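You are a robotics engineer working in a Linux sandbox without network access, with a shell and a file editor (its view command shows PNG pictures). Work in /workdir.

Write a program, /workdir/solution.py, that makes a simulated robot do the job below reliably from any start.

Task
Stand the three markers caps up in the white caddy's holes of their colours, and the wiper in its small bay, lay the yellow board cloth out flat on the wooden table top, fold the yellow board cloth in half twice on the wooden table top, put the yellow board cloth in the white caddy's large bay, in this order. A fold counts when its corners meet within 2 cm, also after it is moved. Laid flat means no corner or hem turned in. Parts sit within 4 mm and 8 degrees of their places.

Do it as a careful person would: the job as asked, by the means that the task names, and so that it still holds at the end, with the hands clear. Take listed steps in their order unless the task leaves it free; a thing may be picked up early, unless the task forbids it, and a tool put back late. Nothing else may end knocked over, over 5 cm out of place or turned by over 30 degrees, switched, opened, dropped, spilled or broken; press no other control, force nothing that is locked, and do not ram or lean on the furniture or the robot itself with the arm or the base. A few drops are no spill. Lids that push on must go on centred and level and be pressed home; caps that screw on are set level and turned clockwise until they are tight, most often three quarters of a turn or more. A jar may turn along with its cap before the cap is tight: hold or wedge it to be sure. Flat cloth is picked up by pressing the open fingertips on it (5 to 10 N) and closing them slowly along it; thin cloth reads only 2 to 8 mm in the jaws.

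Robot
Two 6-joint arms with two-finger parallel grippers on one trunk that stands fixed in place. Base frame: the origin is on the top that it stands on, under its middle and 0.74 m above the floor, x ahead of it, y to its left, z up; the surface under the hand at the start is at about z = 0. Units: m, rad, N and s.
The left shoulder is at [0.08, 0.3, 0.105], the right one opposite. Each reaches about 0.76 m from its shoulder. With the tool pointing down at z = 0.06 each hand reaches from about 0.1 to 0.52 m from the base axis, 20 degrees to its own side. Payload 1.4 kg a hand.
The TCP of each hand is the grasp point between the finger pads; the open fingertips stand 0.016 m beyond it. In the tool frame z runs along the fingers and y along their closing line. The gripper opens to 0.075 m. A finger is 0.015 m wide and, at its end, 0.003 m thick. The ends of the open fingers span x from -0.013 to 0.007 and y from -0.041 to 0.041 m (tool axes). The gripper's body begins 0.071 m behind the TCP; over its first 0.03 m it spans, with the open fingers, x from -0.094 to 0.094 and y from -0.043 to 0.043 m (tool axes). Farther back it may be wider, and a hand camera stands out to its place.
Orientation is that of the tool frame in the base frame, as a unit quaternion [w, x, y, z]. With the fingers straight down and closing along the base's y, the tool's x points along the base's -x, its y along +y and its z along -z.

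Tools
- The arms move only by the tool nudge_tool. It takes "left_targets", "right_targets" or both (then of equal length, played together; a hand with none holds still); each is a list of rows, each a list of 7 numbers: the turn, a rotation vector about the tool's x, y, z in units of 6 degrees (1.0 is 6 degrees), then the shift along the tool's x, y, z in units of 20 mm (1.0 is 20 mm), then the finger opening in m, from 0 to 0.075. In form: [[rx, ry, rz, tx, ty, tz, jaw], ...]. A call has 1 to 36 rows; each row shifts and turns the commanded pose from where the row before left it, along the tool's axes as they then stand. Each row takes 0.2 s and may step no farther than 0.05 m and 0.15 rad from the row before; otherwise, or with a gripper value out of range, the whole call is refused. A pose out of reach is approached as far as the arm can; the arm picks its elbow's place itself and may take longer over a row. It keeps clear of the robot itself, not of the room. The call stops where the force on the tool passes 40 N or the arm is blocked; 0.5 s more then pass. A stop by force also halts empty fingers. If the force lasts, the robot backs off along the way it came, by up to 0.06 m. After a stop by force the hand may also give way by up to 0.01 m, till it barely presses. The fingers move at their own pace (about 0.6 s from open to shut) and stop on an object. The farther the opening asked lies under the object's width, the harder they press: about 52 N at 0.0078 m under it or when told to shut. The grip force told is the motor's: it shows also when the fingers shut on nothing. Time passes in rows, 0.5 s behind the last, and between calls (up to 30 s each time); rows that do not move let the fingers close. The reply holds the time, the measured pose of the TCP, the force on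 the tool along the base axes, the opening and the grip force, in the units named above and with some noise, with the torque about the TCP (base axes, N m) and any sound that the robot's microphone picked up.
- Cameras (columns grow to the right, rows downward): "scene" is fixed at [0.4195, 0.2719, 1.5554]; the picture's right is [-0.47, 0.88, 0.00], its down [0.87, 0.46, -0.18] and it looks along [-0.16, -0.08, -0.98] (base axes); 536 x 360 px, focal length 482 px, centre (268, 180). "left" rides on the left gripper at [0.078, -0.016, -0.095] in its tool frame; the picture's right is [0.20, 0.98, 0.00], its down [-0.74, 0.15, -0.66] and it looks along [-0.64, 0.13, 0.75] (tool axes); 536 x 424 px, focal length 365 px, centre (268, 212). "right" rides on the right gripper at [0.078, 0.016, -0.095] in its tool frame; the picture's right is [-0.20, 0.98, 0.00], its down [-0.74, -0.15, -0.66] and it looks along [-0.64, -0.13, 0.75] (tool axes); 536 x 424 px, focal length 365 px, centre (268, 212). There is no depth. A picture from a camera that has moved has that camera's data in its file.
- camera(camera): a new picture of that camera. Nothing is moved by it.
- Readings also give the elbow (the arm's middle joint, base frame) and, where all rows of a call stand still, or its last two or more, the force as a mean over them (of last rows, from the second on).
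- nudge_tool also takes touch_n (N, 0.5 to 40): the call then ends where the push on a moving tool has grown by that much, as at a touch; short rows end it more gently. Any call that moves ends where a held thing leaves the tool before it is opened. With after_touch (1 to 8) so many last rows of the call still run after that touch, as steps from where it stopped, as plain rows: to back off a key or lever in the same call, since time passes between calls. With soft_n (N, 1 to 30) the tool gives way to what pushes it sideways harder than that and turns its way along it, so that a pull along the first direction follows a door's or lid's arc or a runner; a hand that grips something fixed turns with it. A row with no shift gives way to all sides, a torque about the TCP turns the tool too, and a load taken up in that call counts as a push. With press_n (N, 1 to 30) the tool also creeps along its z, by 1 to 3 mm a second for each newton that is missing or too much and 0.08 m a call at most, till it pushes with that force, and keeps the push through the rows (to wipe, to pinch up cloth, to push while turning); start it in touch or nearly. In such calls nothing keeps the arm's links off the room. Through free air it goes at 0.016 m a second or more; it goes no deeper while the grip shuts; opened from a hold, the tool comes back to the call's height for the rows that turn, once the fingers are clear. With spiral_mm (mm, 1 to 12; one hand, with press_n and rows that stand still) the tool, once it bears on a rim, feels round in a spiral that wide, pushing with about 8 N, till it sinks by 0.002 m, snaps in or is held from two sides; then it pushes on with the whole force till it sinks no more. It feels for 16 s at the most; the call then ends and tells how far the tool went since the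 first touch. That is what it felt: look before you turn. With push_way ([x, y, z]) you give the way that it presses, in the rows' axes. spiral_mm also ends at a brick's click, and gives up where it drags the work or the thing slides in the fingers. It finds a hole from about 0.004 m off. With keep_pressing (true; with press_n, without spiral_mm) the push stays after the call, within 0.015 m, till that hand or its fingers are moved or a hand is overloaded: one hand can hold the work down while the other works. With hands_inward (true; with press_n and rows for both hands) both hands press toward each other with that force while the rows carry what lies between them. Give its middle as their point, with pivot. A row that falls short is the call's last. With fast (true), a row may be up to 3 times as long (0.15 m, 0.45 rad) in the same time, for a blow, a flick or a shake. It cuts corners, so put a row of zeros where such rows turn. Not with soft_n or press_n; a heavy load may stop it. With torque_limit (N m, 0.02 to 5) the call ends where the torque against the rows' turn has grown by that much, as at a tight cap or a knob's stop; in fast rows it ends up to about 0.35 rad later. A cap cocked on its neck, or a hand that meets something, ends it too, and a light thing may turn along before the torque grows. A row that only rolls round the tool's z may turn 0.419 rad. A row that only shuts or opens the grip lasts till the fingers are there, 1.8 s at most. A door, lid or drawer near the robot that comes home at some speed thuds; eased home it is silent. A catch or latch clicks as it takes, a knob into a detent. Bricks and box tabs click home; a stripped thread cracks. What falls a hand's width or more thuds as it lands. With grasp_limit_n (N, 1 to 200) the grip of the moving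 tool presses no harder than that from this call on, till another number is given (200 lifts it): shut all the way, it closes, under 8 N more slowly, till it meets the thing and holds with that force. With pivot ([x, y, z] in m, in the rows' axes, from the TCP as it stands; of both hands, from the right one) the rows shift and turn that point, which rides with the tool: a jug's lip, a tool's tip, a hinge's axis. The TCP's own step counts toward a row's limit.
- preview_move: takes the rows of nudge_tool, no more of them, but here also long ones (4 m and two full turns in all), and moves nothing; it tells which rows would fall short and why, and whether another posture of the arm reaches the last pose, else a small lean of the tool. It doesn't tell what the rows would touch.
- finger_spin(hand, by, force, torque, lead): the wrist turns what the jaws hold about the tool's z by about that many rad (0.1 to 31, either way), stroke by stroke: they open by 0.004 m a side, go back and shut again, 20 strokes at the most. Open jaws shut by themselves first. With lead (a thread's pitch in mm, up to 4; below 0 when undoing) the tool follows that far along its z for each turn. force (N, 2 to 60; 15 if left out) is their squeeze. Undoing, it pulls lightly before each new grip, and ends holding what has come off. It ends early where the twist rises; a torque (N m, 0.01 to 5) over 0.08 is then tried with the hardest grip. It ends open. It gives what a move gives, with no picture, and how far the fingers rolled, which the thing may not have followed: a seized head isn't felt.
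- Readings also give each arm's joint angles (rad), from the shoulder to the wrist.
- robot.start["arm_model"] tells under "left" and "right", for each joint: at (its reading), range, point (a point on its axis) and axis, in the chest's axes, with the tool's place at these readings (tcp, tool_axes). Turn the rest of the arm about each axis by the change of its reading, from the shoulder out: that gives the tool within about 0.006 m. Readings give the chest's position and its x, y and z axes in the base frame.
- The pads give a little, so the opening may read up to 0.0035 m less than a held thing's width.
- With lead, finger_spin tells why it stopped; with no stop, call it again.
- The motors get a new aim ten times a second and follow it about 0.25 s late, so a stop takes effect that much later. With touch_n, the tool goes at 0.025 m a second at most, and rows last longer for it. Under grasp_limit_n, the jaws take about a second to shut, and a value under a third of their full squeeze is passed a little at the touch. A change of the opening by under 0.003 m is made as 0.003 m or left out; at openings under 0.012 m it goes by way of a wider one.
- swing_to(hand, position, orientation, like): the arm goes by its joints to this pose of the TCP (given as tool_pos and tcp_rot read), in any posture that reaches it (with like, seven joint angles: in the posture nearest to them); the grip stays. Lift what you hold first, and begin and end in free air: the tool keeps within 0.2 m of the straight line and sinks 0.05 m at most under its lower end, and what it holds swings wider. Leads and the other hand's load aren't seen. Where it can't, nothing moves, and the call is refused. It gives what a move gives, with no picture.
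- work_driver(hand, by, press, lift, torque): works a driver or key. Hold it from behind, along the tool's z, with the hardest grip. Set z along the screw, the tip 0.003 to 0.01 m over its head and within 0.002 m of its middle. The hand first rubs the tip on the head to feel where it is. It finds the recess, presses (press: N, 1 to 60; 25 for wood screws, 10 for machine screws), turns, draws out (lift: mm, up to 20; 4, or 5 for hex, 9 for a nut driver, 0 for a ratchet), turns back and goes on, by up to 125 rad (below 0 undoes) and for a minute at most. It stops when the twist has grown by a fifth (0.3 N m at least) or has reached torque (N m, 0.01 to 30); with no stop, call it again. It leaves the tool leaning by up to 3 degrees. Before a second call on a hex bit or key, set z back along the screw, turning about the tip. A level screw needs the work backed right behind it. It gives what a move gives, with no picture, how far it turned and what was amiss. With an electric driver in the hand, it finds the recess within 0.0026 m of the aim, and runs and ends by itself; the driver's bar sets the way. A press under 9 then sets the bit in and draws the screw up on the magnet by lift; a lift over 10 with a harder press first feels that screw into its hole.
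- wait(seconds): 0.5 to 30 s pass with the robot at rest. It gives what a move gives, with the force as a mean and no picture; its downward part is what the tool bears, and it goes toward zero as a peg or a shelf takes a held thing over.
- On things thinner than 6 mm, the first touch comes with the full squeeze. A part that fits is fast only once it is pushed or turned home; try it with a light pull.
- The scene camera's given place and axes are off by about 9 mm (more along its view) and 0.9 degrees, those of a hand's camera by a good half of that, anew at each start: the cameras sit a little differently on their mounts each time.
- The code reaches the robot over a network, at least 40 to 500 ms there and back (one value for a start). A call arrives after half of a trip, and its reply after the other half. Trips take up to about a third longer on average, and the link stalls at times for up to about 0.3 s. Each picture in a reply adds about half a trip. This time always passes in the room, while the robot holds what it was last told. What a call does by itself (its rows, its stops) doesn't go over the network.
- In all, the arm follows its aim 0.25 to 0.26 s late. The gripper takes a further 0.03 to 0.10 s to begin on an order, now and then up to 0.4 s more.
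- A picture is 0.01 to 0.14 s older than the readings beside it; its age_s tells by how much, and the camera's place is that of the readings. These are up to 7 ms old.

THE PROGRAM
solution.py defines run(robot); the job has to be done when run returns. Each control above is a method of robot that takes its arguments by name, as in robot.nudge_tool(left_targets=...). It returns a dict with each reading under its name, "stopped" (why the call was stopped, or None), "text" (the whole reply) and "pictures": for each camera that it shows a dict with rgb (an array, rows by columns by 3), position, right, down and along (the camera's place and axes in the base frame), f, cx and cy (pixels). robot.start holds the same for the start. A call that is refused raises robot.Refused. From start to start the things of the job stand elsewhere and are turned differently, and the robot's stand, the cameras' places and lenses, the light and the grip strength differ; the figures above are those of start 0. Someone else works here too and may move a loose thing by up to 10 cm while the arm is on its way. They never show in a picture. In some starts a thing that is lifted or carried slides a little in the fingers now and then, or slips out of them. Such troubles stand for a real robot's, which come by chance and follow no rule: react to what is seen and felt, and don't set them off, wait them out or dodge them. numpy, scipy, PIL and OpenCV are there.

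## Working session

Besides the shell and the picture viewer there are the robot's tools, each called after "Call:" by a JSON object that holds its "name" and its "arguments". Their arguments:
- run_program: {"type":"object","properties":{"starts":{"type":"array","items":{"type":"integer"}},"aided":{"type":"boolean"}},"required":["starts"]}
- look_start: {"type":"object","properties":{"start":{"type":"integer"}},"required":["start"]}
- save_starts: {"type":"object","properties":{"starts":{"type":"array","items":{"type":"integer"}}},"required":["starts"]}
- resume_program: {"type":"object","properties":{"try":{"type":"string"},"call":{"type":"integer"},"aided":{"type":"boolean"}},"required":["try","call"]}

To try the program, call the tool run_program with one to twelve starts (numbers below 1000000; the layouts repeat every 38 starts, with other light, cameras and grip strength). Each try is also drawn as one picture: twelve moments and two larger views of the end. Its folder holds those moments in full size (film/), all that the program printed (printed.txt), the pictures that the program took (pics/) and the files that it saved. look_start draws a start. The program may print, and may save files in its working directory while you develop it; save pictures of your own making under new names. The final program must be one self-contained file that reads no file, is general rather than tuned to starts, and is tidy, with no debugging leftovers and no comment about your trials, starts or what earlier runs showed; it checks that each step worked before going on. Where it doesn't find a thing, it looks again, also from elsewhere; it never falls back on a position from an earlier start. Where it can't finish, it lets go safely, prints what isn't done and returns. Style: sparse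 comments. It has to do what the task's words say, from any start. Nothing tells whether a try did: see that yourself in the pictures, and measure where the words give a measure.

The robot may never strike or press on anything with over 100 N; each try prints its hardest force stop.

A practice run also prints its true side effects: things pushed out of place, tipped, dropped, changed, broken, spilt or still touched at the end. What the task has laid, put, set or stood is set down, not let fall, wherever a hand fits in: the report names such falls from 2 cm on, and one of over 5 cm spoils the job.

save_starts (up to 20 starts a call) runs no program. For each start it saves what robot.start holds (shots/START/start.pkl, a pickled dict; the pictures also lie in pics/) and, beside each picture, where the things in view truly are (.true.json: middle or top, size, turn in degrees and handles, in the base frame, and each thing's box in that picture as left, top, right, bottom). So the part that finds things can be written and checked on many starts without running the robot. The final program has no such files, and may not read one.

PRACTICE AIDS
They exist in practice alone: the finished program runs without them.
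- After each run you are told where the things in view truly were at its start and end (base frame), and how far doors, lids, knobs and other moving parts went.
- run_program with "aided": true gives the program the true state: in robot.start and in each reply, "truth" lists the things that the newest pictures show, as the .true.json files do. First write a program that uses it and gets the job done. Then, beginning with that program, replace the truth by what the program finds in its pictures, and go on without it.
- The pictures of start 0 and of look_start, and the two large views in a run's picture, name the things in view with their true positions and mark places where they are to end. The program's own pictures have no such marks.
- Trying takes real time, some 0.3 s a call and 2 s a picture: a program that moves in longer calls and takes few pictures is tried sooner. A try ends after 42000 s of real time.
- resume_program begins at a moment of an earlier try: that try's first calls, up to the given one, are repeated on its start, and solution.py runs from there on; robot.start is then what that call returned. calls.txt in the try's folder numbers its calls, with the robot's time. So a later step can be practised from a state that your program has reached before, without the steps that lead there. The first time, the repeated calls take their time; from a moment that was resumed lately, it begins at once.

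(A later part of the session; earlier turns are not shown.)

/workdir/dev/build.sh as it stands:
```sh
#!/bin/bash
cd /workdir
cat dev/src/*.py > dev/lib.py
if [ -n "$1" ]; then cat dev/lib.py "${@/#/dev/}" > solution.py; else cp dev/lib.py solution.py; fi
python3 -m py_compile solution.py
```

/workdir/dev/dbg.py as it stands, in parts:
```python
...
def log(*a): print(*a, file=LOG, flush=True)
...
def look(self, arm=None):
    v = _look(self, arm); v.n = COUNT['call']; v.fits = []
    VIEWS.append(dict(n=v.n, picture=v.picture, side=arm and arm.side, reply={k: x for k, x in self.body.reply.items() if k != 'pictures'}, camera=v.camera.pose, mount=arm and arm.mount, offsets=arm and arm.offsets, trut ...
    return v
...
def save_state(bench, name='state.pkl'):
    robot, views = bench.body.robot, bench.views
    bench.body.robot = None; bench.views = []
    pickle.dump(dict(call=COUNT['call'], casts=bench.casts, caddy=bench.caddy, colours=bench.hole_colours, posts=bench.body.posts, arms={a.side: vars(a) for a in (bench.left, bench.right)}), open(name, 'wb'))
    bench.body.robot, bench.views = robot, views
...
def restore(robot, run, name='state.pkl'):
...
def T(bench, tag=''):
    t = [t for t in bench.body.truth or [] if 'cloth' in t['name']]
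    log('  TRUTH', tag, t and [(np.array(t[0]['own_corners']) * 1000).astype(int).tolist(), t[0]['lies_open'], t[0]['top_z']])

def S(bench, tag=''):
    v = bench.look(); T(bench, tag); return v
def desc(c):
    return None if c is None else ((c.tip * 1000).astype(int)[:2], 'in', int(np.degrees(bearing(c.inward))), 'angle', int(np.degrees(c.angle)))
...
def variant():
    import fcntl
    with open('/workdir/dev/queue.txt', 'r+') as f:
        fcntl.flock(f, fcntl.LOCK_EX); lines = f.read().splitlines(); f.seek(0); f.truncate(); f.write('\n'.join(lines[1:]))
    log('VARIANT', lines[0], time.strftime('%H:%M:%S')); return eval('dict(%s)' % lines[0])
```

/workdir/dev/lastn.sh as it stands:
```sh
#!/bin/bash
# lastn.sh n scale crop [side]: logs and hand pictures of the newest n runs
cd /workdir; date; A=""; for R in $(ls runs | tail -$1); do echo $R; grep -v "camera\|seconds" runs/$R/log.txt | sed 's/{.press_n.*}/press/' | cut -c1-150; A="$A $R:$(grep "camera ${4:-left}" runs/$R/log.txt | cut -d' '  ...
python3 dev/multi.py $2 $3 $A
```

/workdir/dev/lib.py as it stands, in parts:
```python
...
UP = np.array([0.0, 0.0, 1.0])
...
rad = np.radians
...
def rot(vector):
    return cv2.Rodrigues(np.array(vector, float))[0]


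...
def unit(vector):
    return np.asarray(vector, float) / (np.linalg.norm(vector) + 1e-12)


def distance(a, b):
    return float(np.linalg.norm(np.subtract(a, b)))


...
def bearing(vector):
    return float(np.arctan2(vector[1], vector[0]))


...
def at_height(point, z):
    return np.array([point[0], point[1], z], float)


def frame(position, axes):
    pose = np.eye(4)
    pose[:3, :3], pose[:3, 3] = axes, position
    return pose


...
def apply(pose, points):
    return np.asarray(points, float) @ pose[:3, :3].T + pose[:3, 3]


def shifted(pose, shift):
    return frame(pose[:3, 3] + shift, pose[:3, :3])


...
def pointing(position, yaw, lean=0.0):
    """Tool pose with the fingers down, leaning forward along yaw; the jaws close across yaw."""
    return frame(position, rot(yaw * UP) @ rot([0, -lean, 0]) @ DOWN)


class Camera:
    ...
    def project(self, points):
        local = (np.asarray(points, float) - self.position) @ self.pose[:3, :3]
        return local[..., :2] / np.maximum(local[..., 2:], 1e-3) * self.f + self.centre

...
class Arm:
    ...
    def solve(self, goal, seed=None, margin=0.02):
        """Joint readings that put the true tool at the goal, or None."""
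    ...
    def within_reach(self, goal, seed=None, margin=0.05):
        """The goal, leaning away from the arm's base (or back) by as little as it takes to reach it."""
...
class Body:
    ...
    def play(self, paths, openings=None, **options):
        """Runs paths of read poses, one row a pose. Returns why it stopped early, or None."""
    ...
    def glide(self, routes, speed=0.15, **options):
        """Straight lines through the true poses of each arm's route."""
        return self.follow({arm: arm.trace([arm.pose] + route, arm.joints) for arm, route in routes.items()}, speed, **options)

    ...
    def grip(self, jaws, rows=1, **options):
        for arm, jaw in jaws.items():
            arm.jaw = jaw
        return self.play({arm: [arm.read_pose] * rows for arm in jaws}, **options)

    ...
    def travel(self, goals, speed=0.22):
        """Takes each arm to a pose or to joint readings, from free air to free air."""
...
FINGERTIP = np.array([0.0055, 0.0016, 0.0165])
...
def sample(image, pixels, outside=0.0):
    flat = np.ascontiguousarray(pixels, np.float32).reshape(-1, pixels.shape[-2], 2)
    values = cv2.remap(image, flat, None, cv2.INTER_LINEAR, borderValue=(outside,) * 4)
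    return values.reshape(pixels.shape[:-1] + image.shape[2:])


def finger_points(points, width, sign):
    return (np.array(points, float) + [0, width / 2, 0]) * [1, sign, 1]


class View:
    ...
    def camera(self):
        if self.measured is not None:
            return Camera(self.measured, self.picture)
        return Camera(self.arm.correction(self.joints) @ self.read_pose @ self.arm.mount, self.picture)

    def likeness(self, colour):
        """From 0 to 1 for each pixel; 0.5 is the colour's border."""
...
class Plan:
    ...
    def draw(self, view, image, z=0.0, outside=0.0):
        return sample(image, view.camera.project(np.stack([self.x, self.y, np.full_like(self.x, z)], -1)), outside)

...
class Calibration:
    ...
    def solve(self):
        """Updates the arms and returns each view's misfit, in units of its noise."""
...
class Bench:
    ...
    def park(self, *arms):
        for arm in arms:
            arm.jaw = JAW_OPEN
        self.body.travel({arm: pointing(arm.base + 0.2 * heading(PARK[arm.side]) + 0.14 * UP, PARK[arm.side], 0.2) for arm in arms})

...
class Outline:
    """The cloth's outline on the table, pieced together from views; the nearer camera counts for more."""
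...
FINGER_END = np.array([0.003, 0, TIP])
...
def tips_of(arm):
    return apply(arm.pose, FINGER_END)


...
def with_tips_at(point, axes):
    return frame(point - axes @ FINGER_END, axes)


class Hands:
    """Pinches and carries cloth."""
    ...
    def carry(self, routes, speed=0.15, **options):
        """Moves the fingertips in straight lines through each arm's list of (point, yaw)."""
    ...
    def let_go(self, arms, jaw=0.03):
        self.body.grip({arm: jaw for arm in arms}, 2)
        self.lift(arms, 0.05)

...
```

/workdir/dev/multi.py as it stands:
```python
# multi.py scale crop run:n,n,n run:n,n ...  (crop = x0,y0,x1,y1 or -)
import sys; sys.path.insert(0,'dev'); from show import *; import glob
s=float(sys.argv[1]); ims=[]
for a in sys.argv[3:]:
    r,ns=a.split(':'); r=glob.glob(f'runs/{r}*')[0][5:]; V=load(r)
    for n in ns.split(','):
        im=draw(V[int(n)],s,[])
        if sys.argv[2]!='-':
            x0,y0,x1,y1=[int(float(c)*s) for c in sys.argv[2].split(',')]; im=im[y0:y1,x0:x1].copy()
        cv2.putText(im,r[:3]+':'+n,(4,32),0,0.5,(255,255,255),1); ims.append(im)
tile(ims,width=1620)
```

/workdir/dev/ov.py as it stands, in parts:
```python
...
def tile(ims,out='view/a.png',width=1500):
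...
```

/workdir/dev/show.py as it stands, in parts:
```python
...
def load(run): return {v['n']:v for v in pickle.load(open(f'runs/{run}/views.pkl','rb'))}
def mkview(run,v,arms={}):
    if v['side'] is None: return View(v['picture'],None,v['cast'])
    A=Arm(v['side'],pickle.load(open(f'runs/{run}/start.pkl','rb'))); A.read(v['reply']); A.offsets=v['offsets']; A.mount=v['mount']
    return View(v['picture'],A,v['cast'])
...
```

View /workdir/view/a.png

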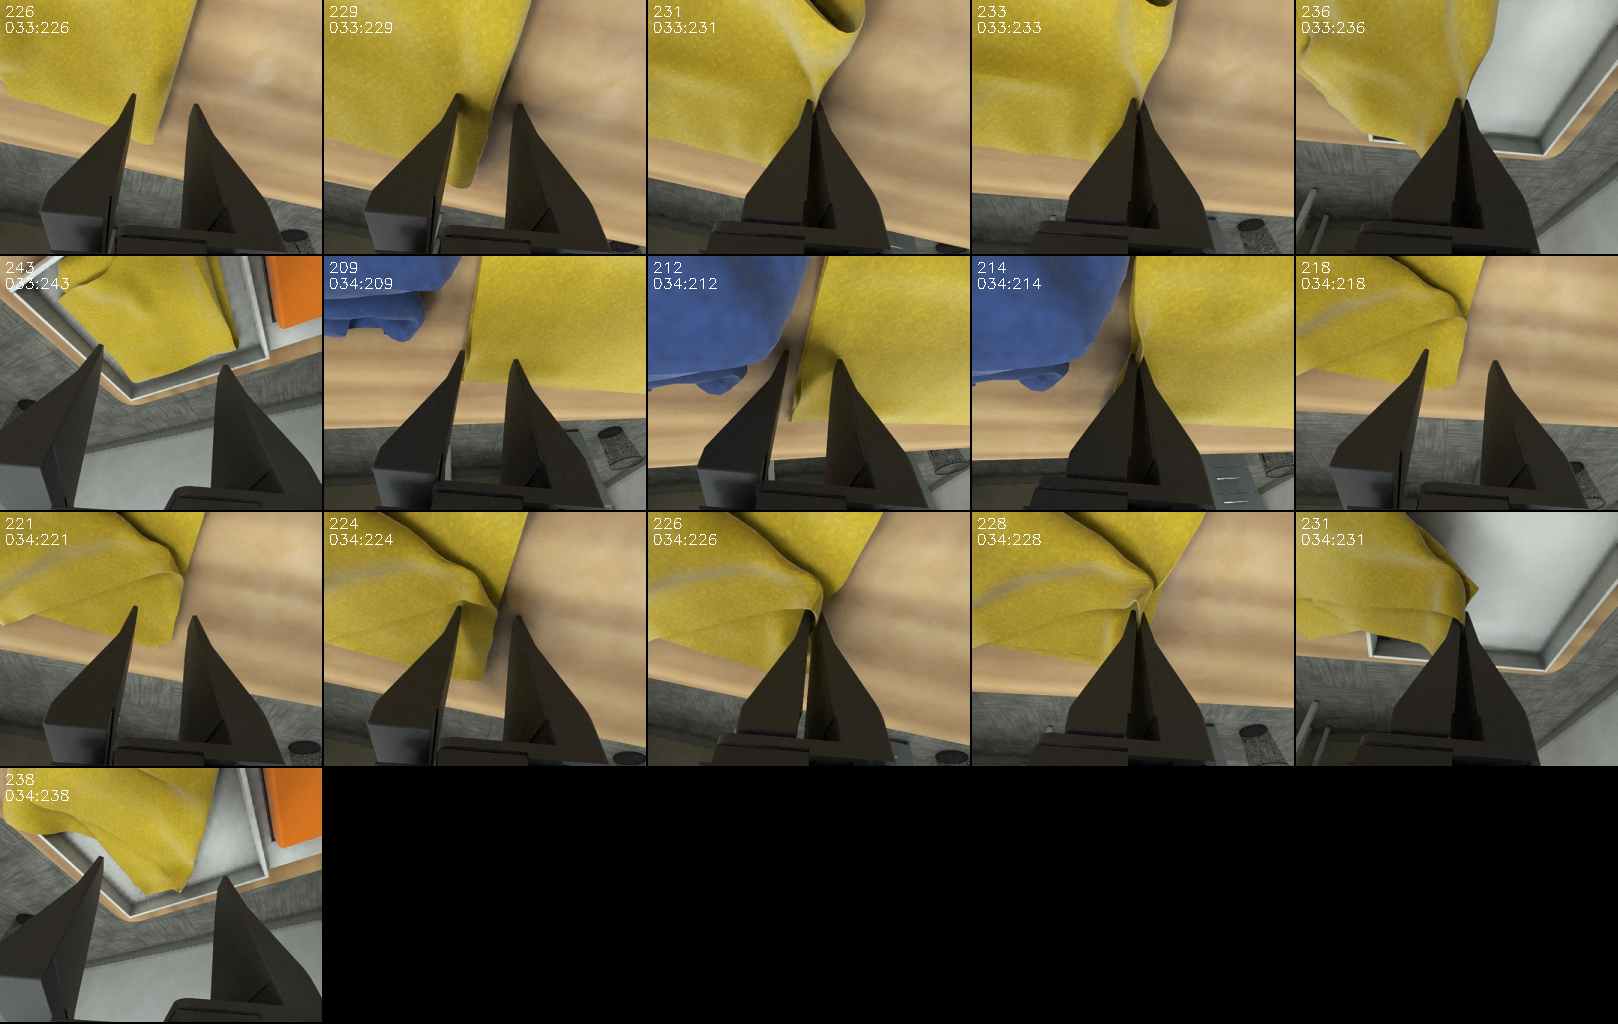

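```bash
cd /workdir
cp dev/exp_c9.py dev/exp_c9_carry.py
cat > dev/exp_c9.py <<'E'
P = lambda *a: np.array(a, float)
def scoop2(H, arm, edge, inward, yaw, jaw=0.03, gap=0.011, tilt=7, force=6, follow=0.01, steps=6, z=0.002, lean0=0, pad=1):
    body, bench = H.body, H.bench
    def pose_at(edge, lean):
        axes = rot(np.cross(inward, UP) * rad(tilt)) @ pointing(edge, yaw, lean)[:3, :3]
        return with_tips_at(at_height(edge - inward * gap, 0) + axes[:, 1] * np.sign(axes[:, 1] @ inward) * jaw / 2, axes)
    lean = next(l for l in rad(lean0 + np.array([0, 5, -5, 10, -10, 15, -15, 20, -20, 25, -25])) if arm.solve(shifted(pose_at(edge, l), 0.012 * UP), margin=0.04) is not None)
    pose = pose_at(edge, lean); arm.jaw = jaw; log('lean', np.degrees(lean))
    body.travel({arm: arm.within_reach(shifted(pose, 0.035 * UP))})
    o = Outline([bench.look(arm)], z)
    rel = o.points[o.seen] - edge; near = rel[(np.abs(rel @ np.cross(UP, inward)) < 0.03) & (np.abs(rel @ inward) < 0.02)]
    if len(near): edge = edge + inward * np.median(near @ inward)
    pose = pose_at(edge, lean)
    body.go(arm, shifted(pose, 0.01 * UP), shifted(pose, -0.003 * UP), speed=0.07)
    body.grip({arm: arm.jaw}, 2, press_n=force); bench.look(arm)
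    roll = np.arcsin(arm.pose[2, 1]) - np.arcsin(pose[2, 1])
    base = arm.read_pose @ frame(FINGER_END, rot([roll, 0, 0])) @ frame(-FINGER_END, np.eye(3))
    shares = np.r_[np.arange(1, steps + 1) / steps, [1] * pad]
    body.play({arm: [shifted(base, inward * s * follow) for s in shares]}, 1 - shares, press_n=force)
    T(bench, 'closed')
def go(bench):
    body = bench.body; L, R = bench.left, bench.right; H = Hands(bench); v = variant()
    K0, K1 = P(0.411, -0.049, 0), P(0.449, 0.239, 0)
    way = unit(K1 - K0); side = np.cross(UP, way); yaw = bearing(way) - np.pi / 2; IN = 0.07
    for arm, K, inward in ((R, K0, way), (L, K1, -way)):
        scoop2(H, arm, K + IN * side, inward, yaw, **v)
        H.carry({arm: [(tips_of(arm) + 0.07 * UP + 0.04 * inward, yaw)]}); bench.look(arm); T(bench, 'lifted')
    log(time.strftime('%H:%M:%S'))
@guarded
def run(robot):
    go(restore(robot, '025_start3'))
E
cat > dev/queue.txt <<'E'
jaw=.044,gap=.011,tilt=4,steps=8
jaw=.03,gap=.011,tilt=4,force=11
jaw=.036,gap=-.01,tilt=0,force=9,follow=0.002,steps=7
jaw=.03,gap=.011,tilt=4,lean0=-10
E
dev/build.sh dbg.py exp_c9.py
```

```text
(no output)
```

Call:
{"name": "resume_program", "arguments": {"try": "025_start3", "call": 206, "aided": true}}

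```text
start 3: the program ran to its end; ended at 466 s after 17 calls; force stops 0; side effects: board cloth is still touched; picture: runs/035_start3/film.png
truly, at the start (base frame, m): red board marker middle [0.311, 0.286, 0.01], turned 88.0 degrees; green board marker middle [0.401, 0.379, 0.01], turned 79.0 degrees; blue board marker middle [0.386, 0.459, 0.01], turned 90.0 degrees; orange board wiper middle [0.406, 0.526, 0.015], turned -180.0 degrees; yellow board cloth middle [0.189, 0.436, 0.018], its own corners [[0.189, 0.353, 0.001], [0.083, 0.466, 0.002], [0.147, 0.486, 0.019], [0.291, 0.414, 0.001]], 29% lying open; wooden table top top [0.151, 0.035, 0.0], turned 90.0 degrees; white caddy's large bay top [0.36, 0.665, 0.005], turned 90.0 degrees; white caddy middle [0.303, 0.665, 0.025], turned 90.0 degrees; blue t-shirt middle [0.267, -0.162, 0.025], its own corners (two of the hem, then the upper outer ends) [[0.353, -0.161, 0.002], [0.269, -0.129, 0.014], [0.29, -0.261, 0.001], [0.283, -0.088, 0.001]], the middle of its top edge [0.201, -0.249, 0.003], 19% lying open; folded blue t-shirt middle [0.315, -0.532, 0.031], turned 91.0 degrees; folded blue t-shirt middle [0.307, -0.537, 0.01], turned 89.0 degrees
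truly, at the end (base frame, m): red board marker middle [0.173, 0.606, 0.072], turned 4.0 degrees; green board marker middle [0.173, 0.664, 0.072], turned -3.0 degrees; blue board marker middle [0.172, 0.727, 0.072], turned 3.0 degrees; orange board wiper middle [0.228, 0.666, 0.02], turned -90.0 degrees; yellow board cloth middle [0.361, 0.109, 0.023], its own corners [[0.428, 0.211, 0.063], [0.371, -0.008, 0.032], [0.4, 0.003, 0.072], [0.413, 0.18, 0.071]], 35% lying open; white caddy's large bay top [0.36, 0.665, 0.005], turned 90.0 degrees; blue t-shirt middle [0.267, -0.162, 0.025], its own corners (two of the hem, then the upper outer ends) [[0.353, -0.161, 0.002], [0.269, -0.129, 0.014], [0.29, -0.261, 0.001], [0.283, -0.088, 0.001]], the middle of its top edge [0.201, -0.249, 0.003], 19% lying open
```

Call:
{"name": "resume_program", "arguments": {"try": "025_start3", "call": 206, "aided": true}}

```text
start 3: the program ran to its end; ended at 465 s after 17 calls; force stops 0; side effects: board cloth is still touched; picture: runs/036_start3/film.png
truly, at the start (base frame, m): red board marker middle [0.311, 0.286, 0.01], turned 88.0 degrees; green board marker middle [0.401, 0.379, 0.01], turned 79.0 degrees; blue board marker middle [0.386, 0.459, 0.01], turned 90.0 degrees; orange board wiper middle [0.406, 0.526, 0.015], turned -180.0 degrees; yellow board cloth middle [0.189, 0.436, 0.018], its own corners [[0.189, 0.353, 0.001], [0.083, 0.466, 0.002], [0.147, 0.486, 0.019], [0.291, 0.414, 0.001]], 29% lying open; wooden table top top [0.151, 0.035, 0.0], turned 90.0 degrees; white caddy's large bay top [0.36, 0.665, 0.005], turned 90.0 degrees; white caddy middle [0.303, 0.665, 0.025], turned 90.0 degrees; blue t-shirt middle [0.267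, -0.162, 0.025], its own corners (two of the hem, then the upper outer ends) [[0.353, -0.161, 0.002], [0.269, -0.129, 0.014], [0.29, -0.261, 0.001], [0.283, -0.088, 0.001]], the middle of its top edge [0.201, -0.249, 0.003], 19% lying open; folded blue t-shirt middle [0.315, -0.532, 0.031], turned 91.0 degrees; folded blue t-shirt middle [0.307, -0.537, 0.01], turned 89.0 degrees
truly, at the end (base frame, m): red board marker middle [0.173, 0.606, 0.072], turned 4.0 degrees; green board marker middle [0.173, 0.664, 0.072], turned -3.0 degrees; blue board marker middle [0.172, 0.727, 0.072], turned 3.0 degrees; orange board wiper middle [0.228, 0.666, 0.02], turned -90.0 degrees; yellow board cloth middle [0.359, 0.101, 0.016], its own corners [[0.428, 0.222, 0.044], [0.411, -0.046, 0.006], [0.415, 0.002, 0.058], [0.418, 0.18, 0.047]], 42% lying open; white caddy's large bay top [0.36, 0.665, 0.005], turned 90.0 degrees; blue t-shirt middle [0.267, -0.162, 0.025], its own corners (two of the hem, then the upper outer ends) [[0.353, -0.161, 0.002], [0.269, -0.129, 0.014], [0.29, -0.261, 0.001], [0.283, -0.088, 0.001]], the middle of its top edge [0.201, -0.249, 0.003], 19% lying open
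```

Call:
{"name": "resume_program", "arguments": {"try": "025_start3", "call": 206, "aided": true}}

```text
start 3: the program ran to its end; ended at 467 s after 17 calls; force stops 0; side effects: board cloth is still touched; picture: runs/037_start3/film.png
truly, at the start (base frame, m): red board marker middle [0.311, 0.286, 0.01], turned 88.0 degrees; green board marker middle [0.401, 0.379, 0.01], turned 79.0 degrees; blue board marker middle [0.386, 0.459, 0.01], turned 90.0 degrees; orange board wiper middle [0.406, 0.526, 0.015], turned -180.0 degrees; yellow board cloth middle [0.189, 0.436, 0.018], its own corners [[0.189, 0.353, 0.001], [0.083, 0.466, 0.002], [0.147, 0.486, 0.019], [0.291, 0.414, 0.001]], 29% lying open; wooden table top top [0.151, 0.035, 0.0], turned 90.0 degrees; white caddy's large bay top [0.36, 0.665, 0.005], turned 90.0 degrees; white caddy middle [0.303, 0.665, 0.025], turned 90.0 degrees; blue t-shirt middle [0.267, -0.162, 0.025], its own corners (two of the hem, then the upper outer ends) [[0.353, -0.161, 0.002], [0.269, -0.129, 0.014], [0.29, -0.261, 0.001], [0.283, -0.088, 0.001]], the middle of its top edge [0.201, -0.249, 0.003], 19% lying open; folded blue t-shirt middle [0.315, -0.532, 0.031], turned 91.0 degrees; folded blue t-shirt middle [0.307, -0.537, 0.01], turned 89.0 degrees
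truly, at the end (base frame, m): red board marker middle [0.173, 0.606, 0.072], turned 4.0 degrees; green board marker middle [0.173, 0.664, 0.072], turned -3.0 degrees; blue board marker middle [0.172, 0.727, 0.072], turned 3.0 degrees; orange board wiper middle [0.228, 0.666, 0.02], turned -90.0 degrees; yellow board cloth middle [0.36, 0.116, 0.014], its own corners [[0.4, 0.239, 0.016], [0.412, -0.028, 0.005], [0.412, -0.024, 0.005], [0.414, 0.213, 0.057]], 42% lying open; white caddy's large bay top [0.36, 0.665, 0.005], turned 90.0 degrees; blue t-shirt middle [0.267, -0.162, 0.025], its own corners (two of the hem, then the upper outer ends) [[0.353, -0.161, 0.002], [0.269, -0.129, 0.014], [0.29, -0.261, 0.001], [0.283, -0.088, 0.001]], the middle of its top edge [0.201, -0.249, 0.003], 19% lying open
```

Call:
{"name": "resume_program", "arguments": {"try": "025_start3", "call": 206, "aided": true}}

```text
start 3: the program ran to its end; ended at 466 s after 17 calls; force stops 0; side effects: board cloth is still touched; picture: runs/038_start3/film.png
truly, at the start (base frame, m): red board marker middle [0.311, 0.286, 0.01], turned 88.0 degrees; green board marker middle [0.401, 0.379, 0.01], turned 79.0 degrees; blue board marker middle [0.386, 0.459, 0.01], turned 90.0 degrees; orange board wiper middle [0.406, 0.526, 0.015], turned -180.0 degrees; yellow board cloth middle [0.189, 0.436, 0.018], its own corners [[0.189, 0.353, 0.001], [0.083, 0.466, 0.002], [0.147, 0.486, 0.019], [0.291, 0.414, 0.001]], 29% lying open; wooden table top top [0.151, 0.035, 0.0], turned 90.0 degrees; white caddy's large bay top [0.36, 0.665, 0.005], turned 90.0 degrees; white caddy middle [0.303, 0.665, 0.025], turned 90.0 degrees; blue t-shirt middle [0.267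, -0.162, 0.025], its own corners (two of the hem, then the upper outer ends) [[0.353, -0.161, 0.002], [0.269, -0.129, 0.014], [0.29, -0.261, 0.001], [0.283, -0.088, 0.001]], the middle of its top edge [0.201, -0.249, 0.003], 19% lying open; folded blue t-shirt middle [0.315, -0.532, 0.031], turned 91.0 degrees; folded blue t-shirt middle [0.307, -0.537, 0.01], turned 89.0 degrees
truly, at the end (base frame, m): red board marker middle [0.173, 0.606, 0.072], turned 4.0 degrees; green board marker middle [0.173, 0.664, 0.072], turned -3.0 degrees; blue board marker middle [0.172, 0.727, 0.072], turned 3.0 degrees; orange board wiper middle [0.228, 0.666, 0.02], turned -90.0 degrees; yellow board cloth middle [0.362, 0.115, 0.015], its own corners [[0.45, 0.248, 0.001], [0.407, -0.003, 0.064], [0.405, 0.0, 0.071], [0.404, 0.188, 0.065]], 44% lying open; white caddy's large bay top [0.36, 0.665, 0.005], turned 90.0 degrees; blue t-shirt middle [0.267, -0.162, 0.025], its own corners (two of the hem, then the upper outer ends) [[0.353, -0.161, 0.002], [0.269, -0.129, 0.014], [0.29, -0.261, 0.001], [0.283, -0.088, 0.001]], the middle of its top edge [0.201, -0.249, 0.003], 19% lying open
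```

```bash
cd /workdir; dev/lastn.sh 4 1.1 140,40,380,260 '[lr]' | grep -v "closed\|[lr][0-9]* .*w[2-4][0-9]\.[0-9] f-\?[0-9]* roll[-0-9.]* *$"
```

```text
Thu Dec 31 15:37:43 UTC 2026
035_start3
VARIANT jaw=.044,gap=.011,tilt=4,steps=8 15:16:04
lean 0.0
211 t447.6 r2 [346.6 -30.6  13.5] w43.9 f4 roll4.0 press  
213 t451.0 r9 [346.5 -19.8  12.9] w2.9 f6 roll4.9 press  
214 t452.8 r4 [352.4  22.5  65.2] w2.8 f-2 roll-0.9   
  TRUTH lifted [[[451, 238, 1], [362, -8, 27], [400, 2, 73], [429, 234, 10]], 0.43, 0.073]
lean 0.0
219 t460.5 l2 [379.2 234.7  14.6] w43.7 f4 roll-3.9 press  
221 t463.9 l9 [377.8 226.1  14.3] w4.0 f8 roll-4.3 press  
222 t465.7 l4 [370.6 182.4  67.8] w4.0 f-1 roll-0.4   
  TRUTH lifted [[[428, 211, 63], [371, -8, 32], [400, 3, 72], [413, 180, 71]], 0.35, 0.084]
15:19:54
036_start3
VARIANT jaw=.03,gap=.011,tilt=4,force=11 15:21:37
lean 0.0
211 t447.2 r2 [343.8 -37.7  12.9] w30.4 f5 roll4.1 press  
213 t450.2 r7 [347.1 -27.1  12.7] w1.8 f10 roll5.2 press  
214 t452.0 r4 [351.9  16.5  59.6] w1.8 f-2 roll-0.6   
  TRUTH lifted [[[446, 232, 1], [411, -45, 6], [415, 2, 58], [423, 226, 10]], 0.48, 0.063]
lean 0.0
219 t459.7 l2 [379.1 232.3  14.4] w30.4 f6 roll-4.1 press  
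221 t462.7 l7 [378.3 226.1  14.6] w2.0 f11 roll-3.6 press  
222 t464.4 l4 [371.2 180.5  63.3] w1.9 f-1 roll-0.7   
  TRUTH lifted [[[428, 222, 44], [411, -46, 6], [415, 2, 58], [418, 180, 47]], 0.42, 0.068]
15:25:57
037_start3
VARIANT jaw=.036,gap=-.01,tilt=0,force=9,follow=0.002,steps=7 15:27:24
lean 0.0
211 t447.6 r2 [347.  -13.5  14.2] w35.9 f5 roll-0.3 press  
213 t450.8 r8 [345.3 -15.1  13.5] w0.0 f9 roll-0.2 press  
214 t452.5 r4 [352.9  26.5  60.9] w0.0 f-2 roll0.0   
  TRUTH lifted [[[452, 245, 1], [412, -41, 5], [412, -39, 6], [430, 242, 10]], 0.51, 0.015]
lean 0.0
219 t460.2 l2 [378.1 223.5  15.3] w35.7 f6 roll-0.1 press  
221 t464.6 l8 [378.5 226.4  14.7] w2.3 f10 roll1.0 press  
222 t466.4 l4 [372.2 186.9  62.2] w2.2 f-1 roll0.2   
  TRUTH lifted [[[400, 239, 16], [412, -28, 5], [412, -24, 5], [414, 213, 57]], 0.42, 0.066]
15:31:24
038_start3
VARIANT jaw=.03,gap=.011,tilt=4,lean0=-10 15:32:55
lean -10.0
211 t447.6 r2 [347.  -37.7  14.3] w30.4 f5 roll4.2 press  
213 t450.6 r7 [345.5 -29.6  16.4] w5.0 f7 roll4.9 press  
214 t452.5 r5 [347.1  14.8  69.5] w1.9 f-1 roll-0.6   
  TRUTH lifted [[[453, 241, 1], [406, -4, 64], [405, -1, 70], [430, 237, 10]], 0.44, 0.072]
lean -10.0
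219 t460.4 l2 [383.1 245.7  15.8] w30.1 f5 roll-4.1 press  
221 t463.5 l7 [379.9 238.6  16.4] w1.8 f6 roll-4.0 press  
222 t465.5 l5 [368.1 194.7  70.7] w1.7 f0 roll-0.2   
  TRUTH lifted [[[450, 248, 1], [407, -3, 64], [405, 0, 71], [404, 188, 65]], 0.44, 0.074]
15:36:47
```

View /workdir/view/a.png

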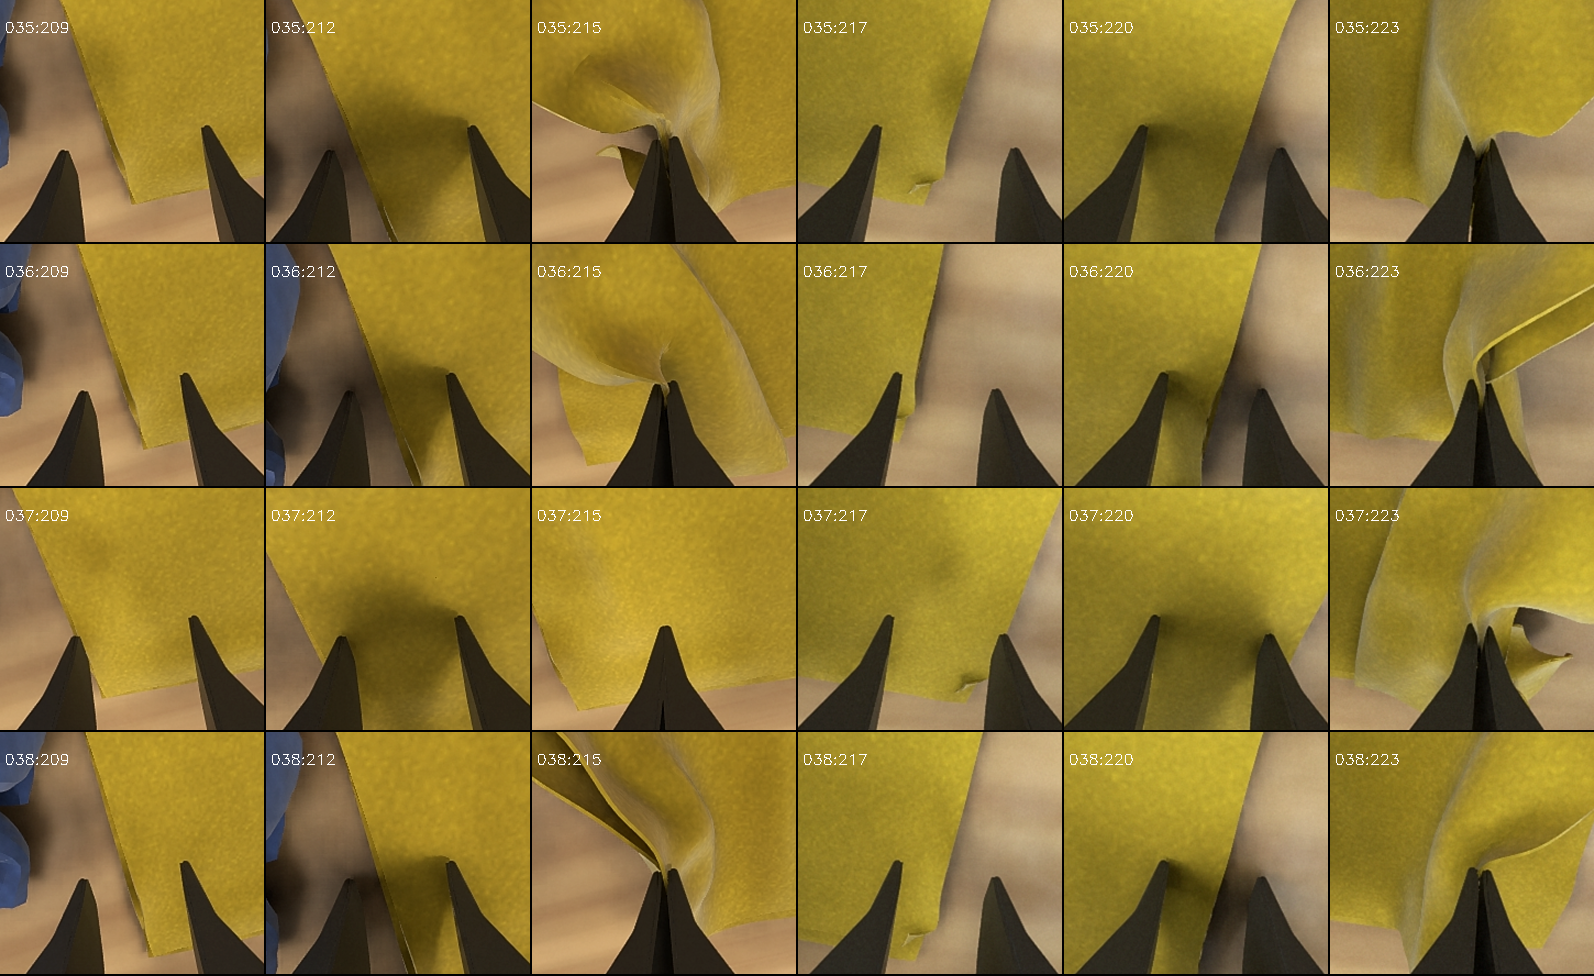

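```bash
cd /workdir
python3 - <<'E'
import sys; sys.path.insert(0,'dev'); from show import *
ims=[]
for r,n in (('027_start3',223),('028_start3',223),('031_start3',225),('032_start3',225),('034_start3',219)):
    V=load(r); v=mkview(r,V[n]); b=draw(V[n],1,[])
    c=v.camera.project(np.array([.37,.1,0])).astype(int)
    b=cv2.resize(b[c[1]-45:c[1]+45,c[0]-65:c[0]+65],None,fx=4,fy=4,interpolation=cv2.INTER_CUBIC); cv2.putText(b,r[:3],(4,16),0,0.5,(255,255,255),1); ims.append(b)
ims.append(draw(load('027_start3')[222],0.9,[]))
tile(ims,width=1620)
E
```

```text
(no output)
```

View /workdir/view/a.png

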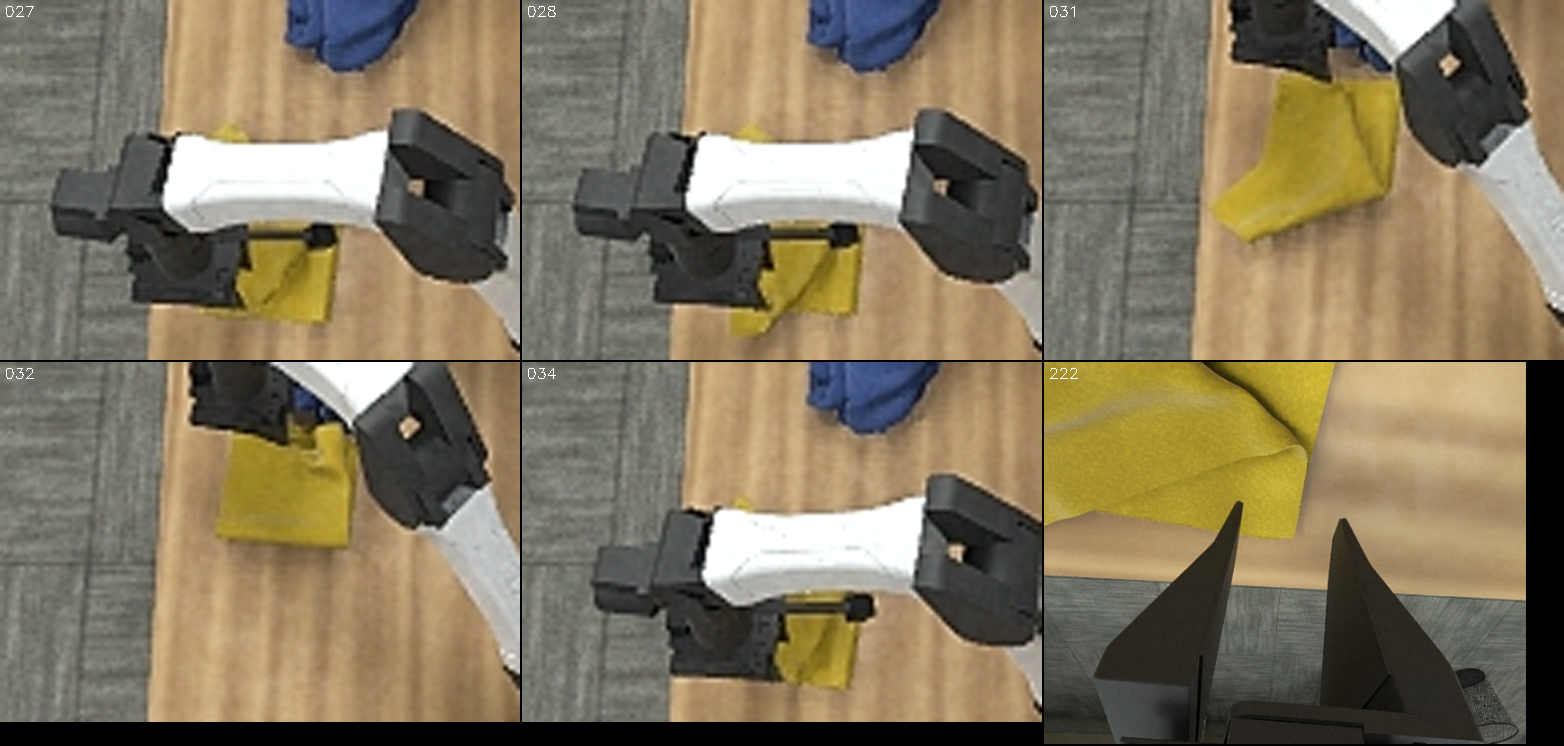

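```bash
cd /workdir; cat > dev/t13.py <<'E'
import sys; sys.path.insert(0,'dev'); from show import *
def gap(v, inward):
    arm=v.arm; pose=arm.pose; sign=-np.sign(pose[:3,1]@inward)
    tip=apply(pose, finger_points(FINGERTIP*[1,0,1], v.width, sign))
    ahead=unit(at_height(pose[:3,0],0)); across=unit(at_height(pose[:3,1],0))*-sign
    s=np.arange(-0.015,0.03,0.0003); out=[]
    for a in (0.003,0.008,0.015):
        pts=at_height(tip,min(tip[2],0.001)+0.001 if tip[2]<0.006 else 0.001)+a*ahead+np.outer(s,across)
        y=sample(v.likeness('yellow'),v.camera.project(pts)); out.append(round(1000*s[np.argmax(y>0.5)],1))
    return out, round(tip[2]*1000,1)
way=unit([.038,.288,0])
for r,ns,w in (('027',(209,212),1),('028',(209,212),1),('029',(209,212),1),('030',(209,212),-1),('031',(209,212),-1),('034',(209,212),1),('035',(209,212),1),('035',(217,220),-1),('036',(209,212),1),('036',(217,220),-1),('038',(209,212),1),('038',(217,220),-1)):
    V=load(r+'_start3'); print(r,[gap(mkview(r+'_start3',V[n]),w*way) for n in ns])
E
python3 dev/t13.py | sed 's/np.float64//g'; python3 dev/multi.py 3.3 200,120,320,210 030:212,214 034:212,214 026:215 031:214,216 032:214
```

```text
027 [([(-0.9), (-0.9), (-0.9)], (38.4)), ([(-0.6), (-0.6), (-0.6)], (-0.2))]
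028 [([(-1.2), (-1.2), (-1.5)], (34.8)), ([(-0.0), (-0.0), (-0.0)], (-0.2))]
029 [([(-1.8), (-2.1), (-2.1)], (36.9)), ([(-1.5), (-1.8), (-1.8)], (-0.3))]
030 [([(7.2), (7.2), (6.9)], (34.9)), ([(8.4), (8.1), (8.4)], (-3.0))]
031 [([(6.9), (6.6), (6.3)], (35.3)), ([(8.7), (8.7), (8.7)], (-2.2))]
034 [([(3.6), (3.6), (3.6)], (40.7)), ([(7.8), (8.1), (8.1)], (-1.1))]
035 [([(6.3), (6.3), (6.3)], (39.6)), ([(6.6), (6.6), (6.6)], (-4.5))]
035 [([(16.2), (15.9), (15.9)], (38.7)), ([(10.8), (10.5), (10.8)], (-3.3))]
036 [([(5.7), (5.4), (5.4)], (38.1)), ([(7.5), (7.5), (7.5)], (-4.6))]
036 [([(25.8), (25.8), (25.5)], (37.9)), ([(11.4), (11.1), (10.8)], (-3.2))]
038 [([(6.3), (6.3), (6.3)], (40.1)), ([(7.2), (7.2), (7.2)], (-2.1))]
038 [([(11.1), (11.1), (11.1)], (39.7)), ([(10.5), (10.5), (11.1)], (-0.5))]
```

View /workdir/view/a.png

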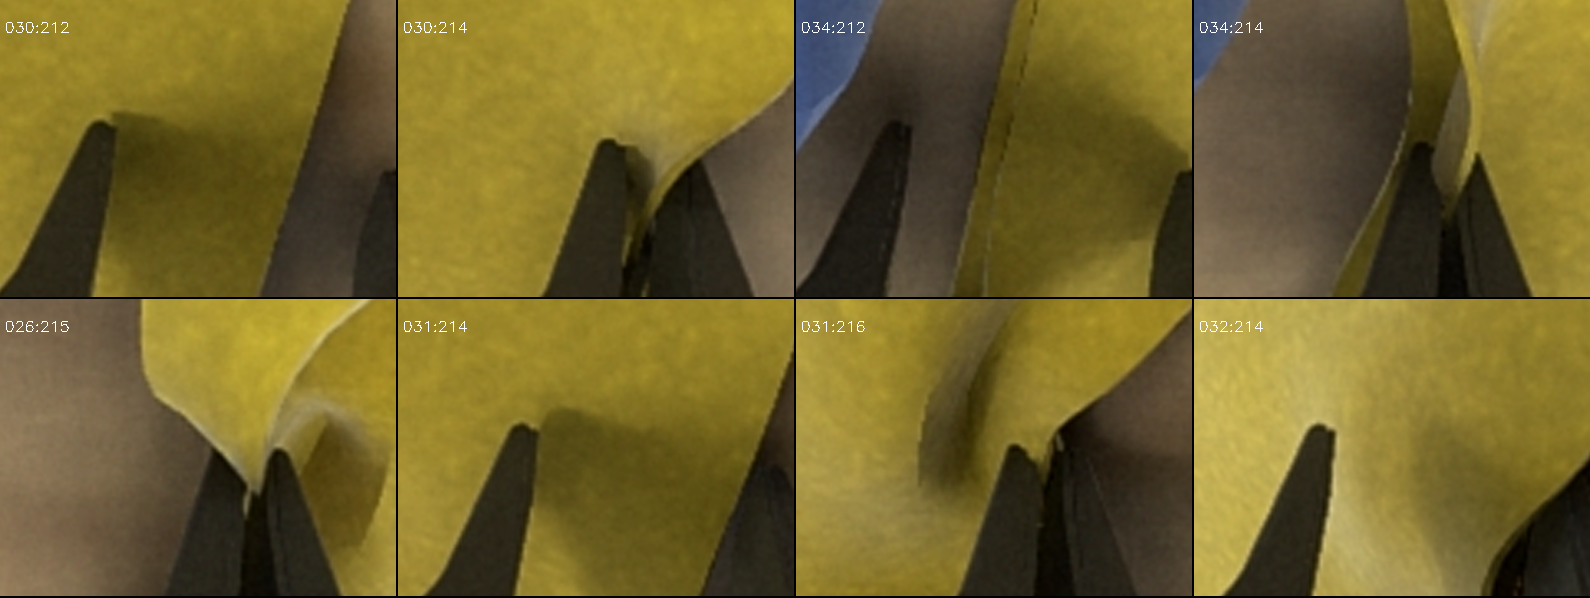

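```bash
cd /workdir; cat > dev/sc.py <<'E'
P = lambda *a: np.array(a, float)
def gap_in(v, inward):
    pose = v.arm.pose; sign = -np.sign(pose[:3, 1] @ inward)
    tip = at_height(apply(pose, finger_points(FINGERTIP * [1, 0, 1], v.width, sign)), 0.001)
    s = np.arange(-0.015, 0.03, 0.0003)
    y = sample(v.likeness('yellow'), v.camera.project(tip + 0.004 * unit(at_height(pose[:3, 0], 0)) + np.outer(s, inward)))
    return s[np.argmax(y > 0.5)], tip
def scoop3(H, grasps, jaw=0.03, gap=0.006, tilt=5, force=7, follow=0.0, steps=6, pad=1, refine=True, shots=False):
    body, bench = H.body, H.bench; poses = {}
    for arm, (edge, inward, yaw) in grasps.items():
        def pose_at(lean):
            axes = rot(np.cross(inward, UP) * rad(tilt)) @ pointing(edge, yaw, lean)[:3, :3]
            return with_tips_at(at_height(edge - inward * gap, 0) + axes[:, 1] * np.sign(axes[:, 1] @ inward) * jaw / 2, axes)
        lean = next(l for l in rad(np.array([0, 5, -5, 10, -10, 15, -15, 20, -20, 25, -25])) if arm.solve(shifted(pose_at(l), 0.012 * UP), margin=0.04) is not None)
        poses[arm] = pose_at(lean); arm.jaw = jaw; log('lean', np.degrees(lean))
    body.travel({arm: arm.within_reach(shifted(pose, 0.03 * UP)) for arm, pose in poses.items()})
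    if refine:
        for arm, (edge, inward, yaw) in grasps.items():
            g, tip = gap_in(bench.look(arm), inward); off = (tip - edge) @ inward + g; log('off', off)
            if abs(off) < 0.012: poses[arm] = shifted(poses[arm], off * inward)
    body.glide({arm: [shifted(pose, 0.01 * UP), shifted(pose, -0.003 * UP)] for arm, pose in poses.items()}, 0.07)
    body.grip({arm: arm.jaw for arm in poses}, 2, press_n=force)
    for arm in poses: log('gap', gap_in(bench.look(arm), grasps[arm][1])[0])
    shares = np.r_[np.arange(1, steps + 1) / steps, [1] * pad]; paths = {}
    for arm, pose in poses.items():
        roll = np.arcsin(arm.pose[2, 1]) - np.arcsin(pose[2, 1])
        base = arm.read_pose @ frame(FINGER_END, rot([roll, 0, 0])) @ frame(-FINGER_END, np.eye(3))
        paths[arm] = [shifted(base, grasps[arm][1] * s * (follow + 0.001)) for s in shares]
    body.play(paths, 1 - shares, press_n=force)
    for arm in poses: bench.look(arm)
    T(bench, 'closed')
E
cat > dev/exp_c10.py <<'E'
def go(bench):
    body = bench.body; L, R = bench.left, bench.right; H = Hands(bench)
    near = {L: P(0.171, 0.273, 0), R: P(0.14, -0.01, 0)}; far = {L: P(0.459, 0.237, 0), R: P(0.419, -0.052, 0)}
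    way = unit(sum(far.values()) - sum(near.values())); side = np.cross(UP, way); yaw = bearing(way)
    sgn = {L: 1, R: -1}
    inw = {a: unit(way - sgn[a] * side) for a in sgn}
    yaws = {L: yaw + rad(45), R: yaw + rad(135)}
    scoop3(H, {a: (near[a], inw[a], yaws[a]) for a in (L, R)}, jaw=0.026, gap=0.005, tilt=4, steps=5, refine=False)
    H.carry({a: [(tips_of(a) + 0.04 * UP + 0.015 * way, yaws[a])] for a in sgn}); bench.look(L); bench.look(R); T(bench, 'lifted')
    end = {L: yaw + rad(110), R: yaw + rad(60)}
    def at(a, s, z): return at_height(near[a] + (far[a] - near[a]) * s - sgn[a] * 0.012 * side, z), yaws[a] + (end[a] - yaws[a]) * min(1, s / 0.72)
    H.carry({a: [at(a, 0.25, 0.075), at(a, 0.5, 0.1), at(a, 0.72, 0.07)] for a in (L, R)}, 0.15)
    for a in (L, R):
        c = Outline([bench.look(a)]).tip(unit(way + sgn[a] * side * 0.4)); log('target', desc(c))
        if c is not None and distance(c.tip, far[a]) < 0.04: far[a] = c.tip
    T(bench, 'mid')
    H.carry({a: [(at_height(far[a] - sgn[a] * 0.011 * side - way * b, z), end[a]) for b, z in ((0.025, 0.025), (0.011, 0.01))] for a in (L, R)}, 0.1)
    bench.look(L); bench.look(R); S(bench, 'landed')
    H.let_go([L, R], 0.04); bench.look(L); bench.look(R)
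    bench.park(L, R); S(bench, 'fold1')
    save_state(bench)
@guarded
def run(robot):
    go(restore(robot, '024_start3'))
E
dev/build.sh dbg.py sc.py exp_c10.py
```

```text
(no output)
```

Call:
{"name": "resume_program", "arguments": {"try": "024_start3", "call": 183, "aided": true}}

```text
start 3: the program ran to its end; ended at 439 s after 25 calls; force stops 0; side effects: none; picture: runs/039_start3/film.png
truly, at the start (base frame, m): red board marker middle [0.311, 0.286, 0.01], turned 88.0 degrees; green board marker middle [0.401, 0.379, 0.01], turned 79.0 degrees; blue board marker middle [0.386, 0.459, 0.01], turned 90.0 degrees; orange board wiper middle [0.406, 0.526, 0.015], turned -180.0 degrees; yellow board cloth middle [0.189, 0.436, 0.018], its own corners [[0.189, 0.353, 0.001], [0.083, 0.466, 0.002], [0.147, 0.486, 0.019], [0.291, 0.414, 0.001]], 29% lying open; wooden table top top [0.151, 0.035, 0.0], turned 90.0 degrees; white caddy's large bay top [0.36, 0.665, 0.005], turned 90.0 degrees; white caddy middle [0.303, 0.665, 0.025], turned 90.0 degrees; blue t-shirt middle [0.267, -0.162, 0.025], its own corners (two of the hem, then the upper outer ends) [[0.353, -0.161, 0.002], [0.269, -0.129, 0.014], [0.29, -0.261, 0.001], [0.283, -0.088, 0.001]], the middle of its top edge [0.201, -0.249, 0.003], 19% lying open; folded blue t-shirt middle [0.315, -0.532, 0.031], turned 91.0 degrees; folded blue t-shirt middle [0.307, -0.537, 0.01], turned 89.0 degrees
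truly, at the end (base frame, m): red board marker middle [0.173, 0.606, 0.072], turned 4.0 degrees; green board marker middle [0.173, 0.664, 0.072], turned -3.0 degrees; blue board marker middle [0.172, 0.727, 0.072], turned 3.0 degrees; orange board wiper middle [0.228, 0.666, 0.02], turned -90.0 degrees; yellow board cloth middle [0.373, 0.108, 0.003], its own corners [[0.456, 0.243, 0.001], [0.411, -0.044, 0.006], [0.426, -0.038, 0.002], [0.456, 0.227, 0.013]], 50% lying open; wooden table top top [0.151, 0.035, 0.0], turned 90.0 degrees; white caddy's large bay top [0.36, 0.665, 0.005], turned 90.0 degrees; blue t-shirt middle [0.267, -0.162, 0.025], its own corners (two of the hem, then the upper outer ends) [[0.353, -0.161, 0.002], [0.269, -0.129, 0.014], [0.29, -0.261, 0.001], [0.283, -0.088, 0.001]], the middle of its top edge [0.201, -0.249, 0.003], 19% lying open; white caddy middle [0.304, 0.665, 0.025], turned 90.0 degrees; folded blue t-shirt middle [0.315, -0.532, 0.031], turned 91.0 degrees; folded blue t-shirt middle [0.307, -0.537, 0.01], turned 89.0 degrees
```

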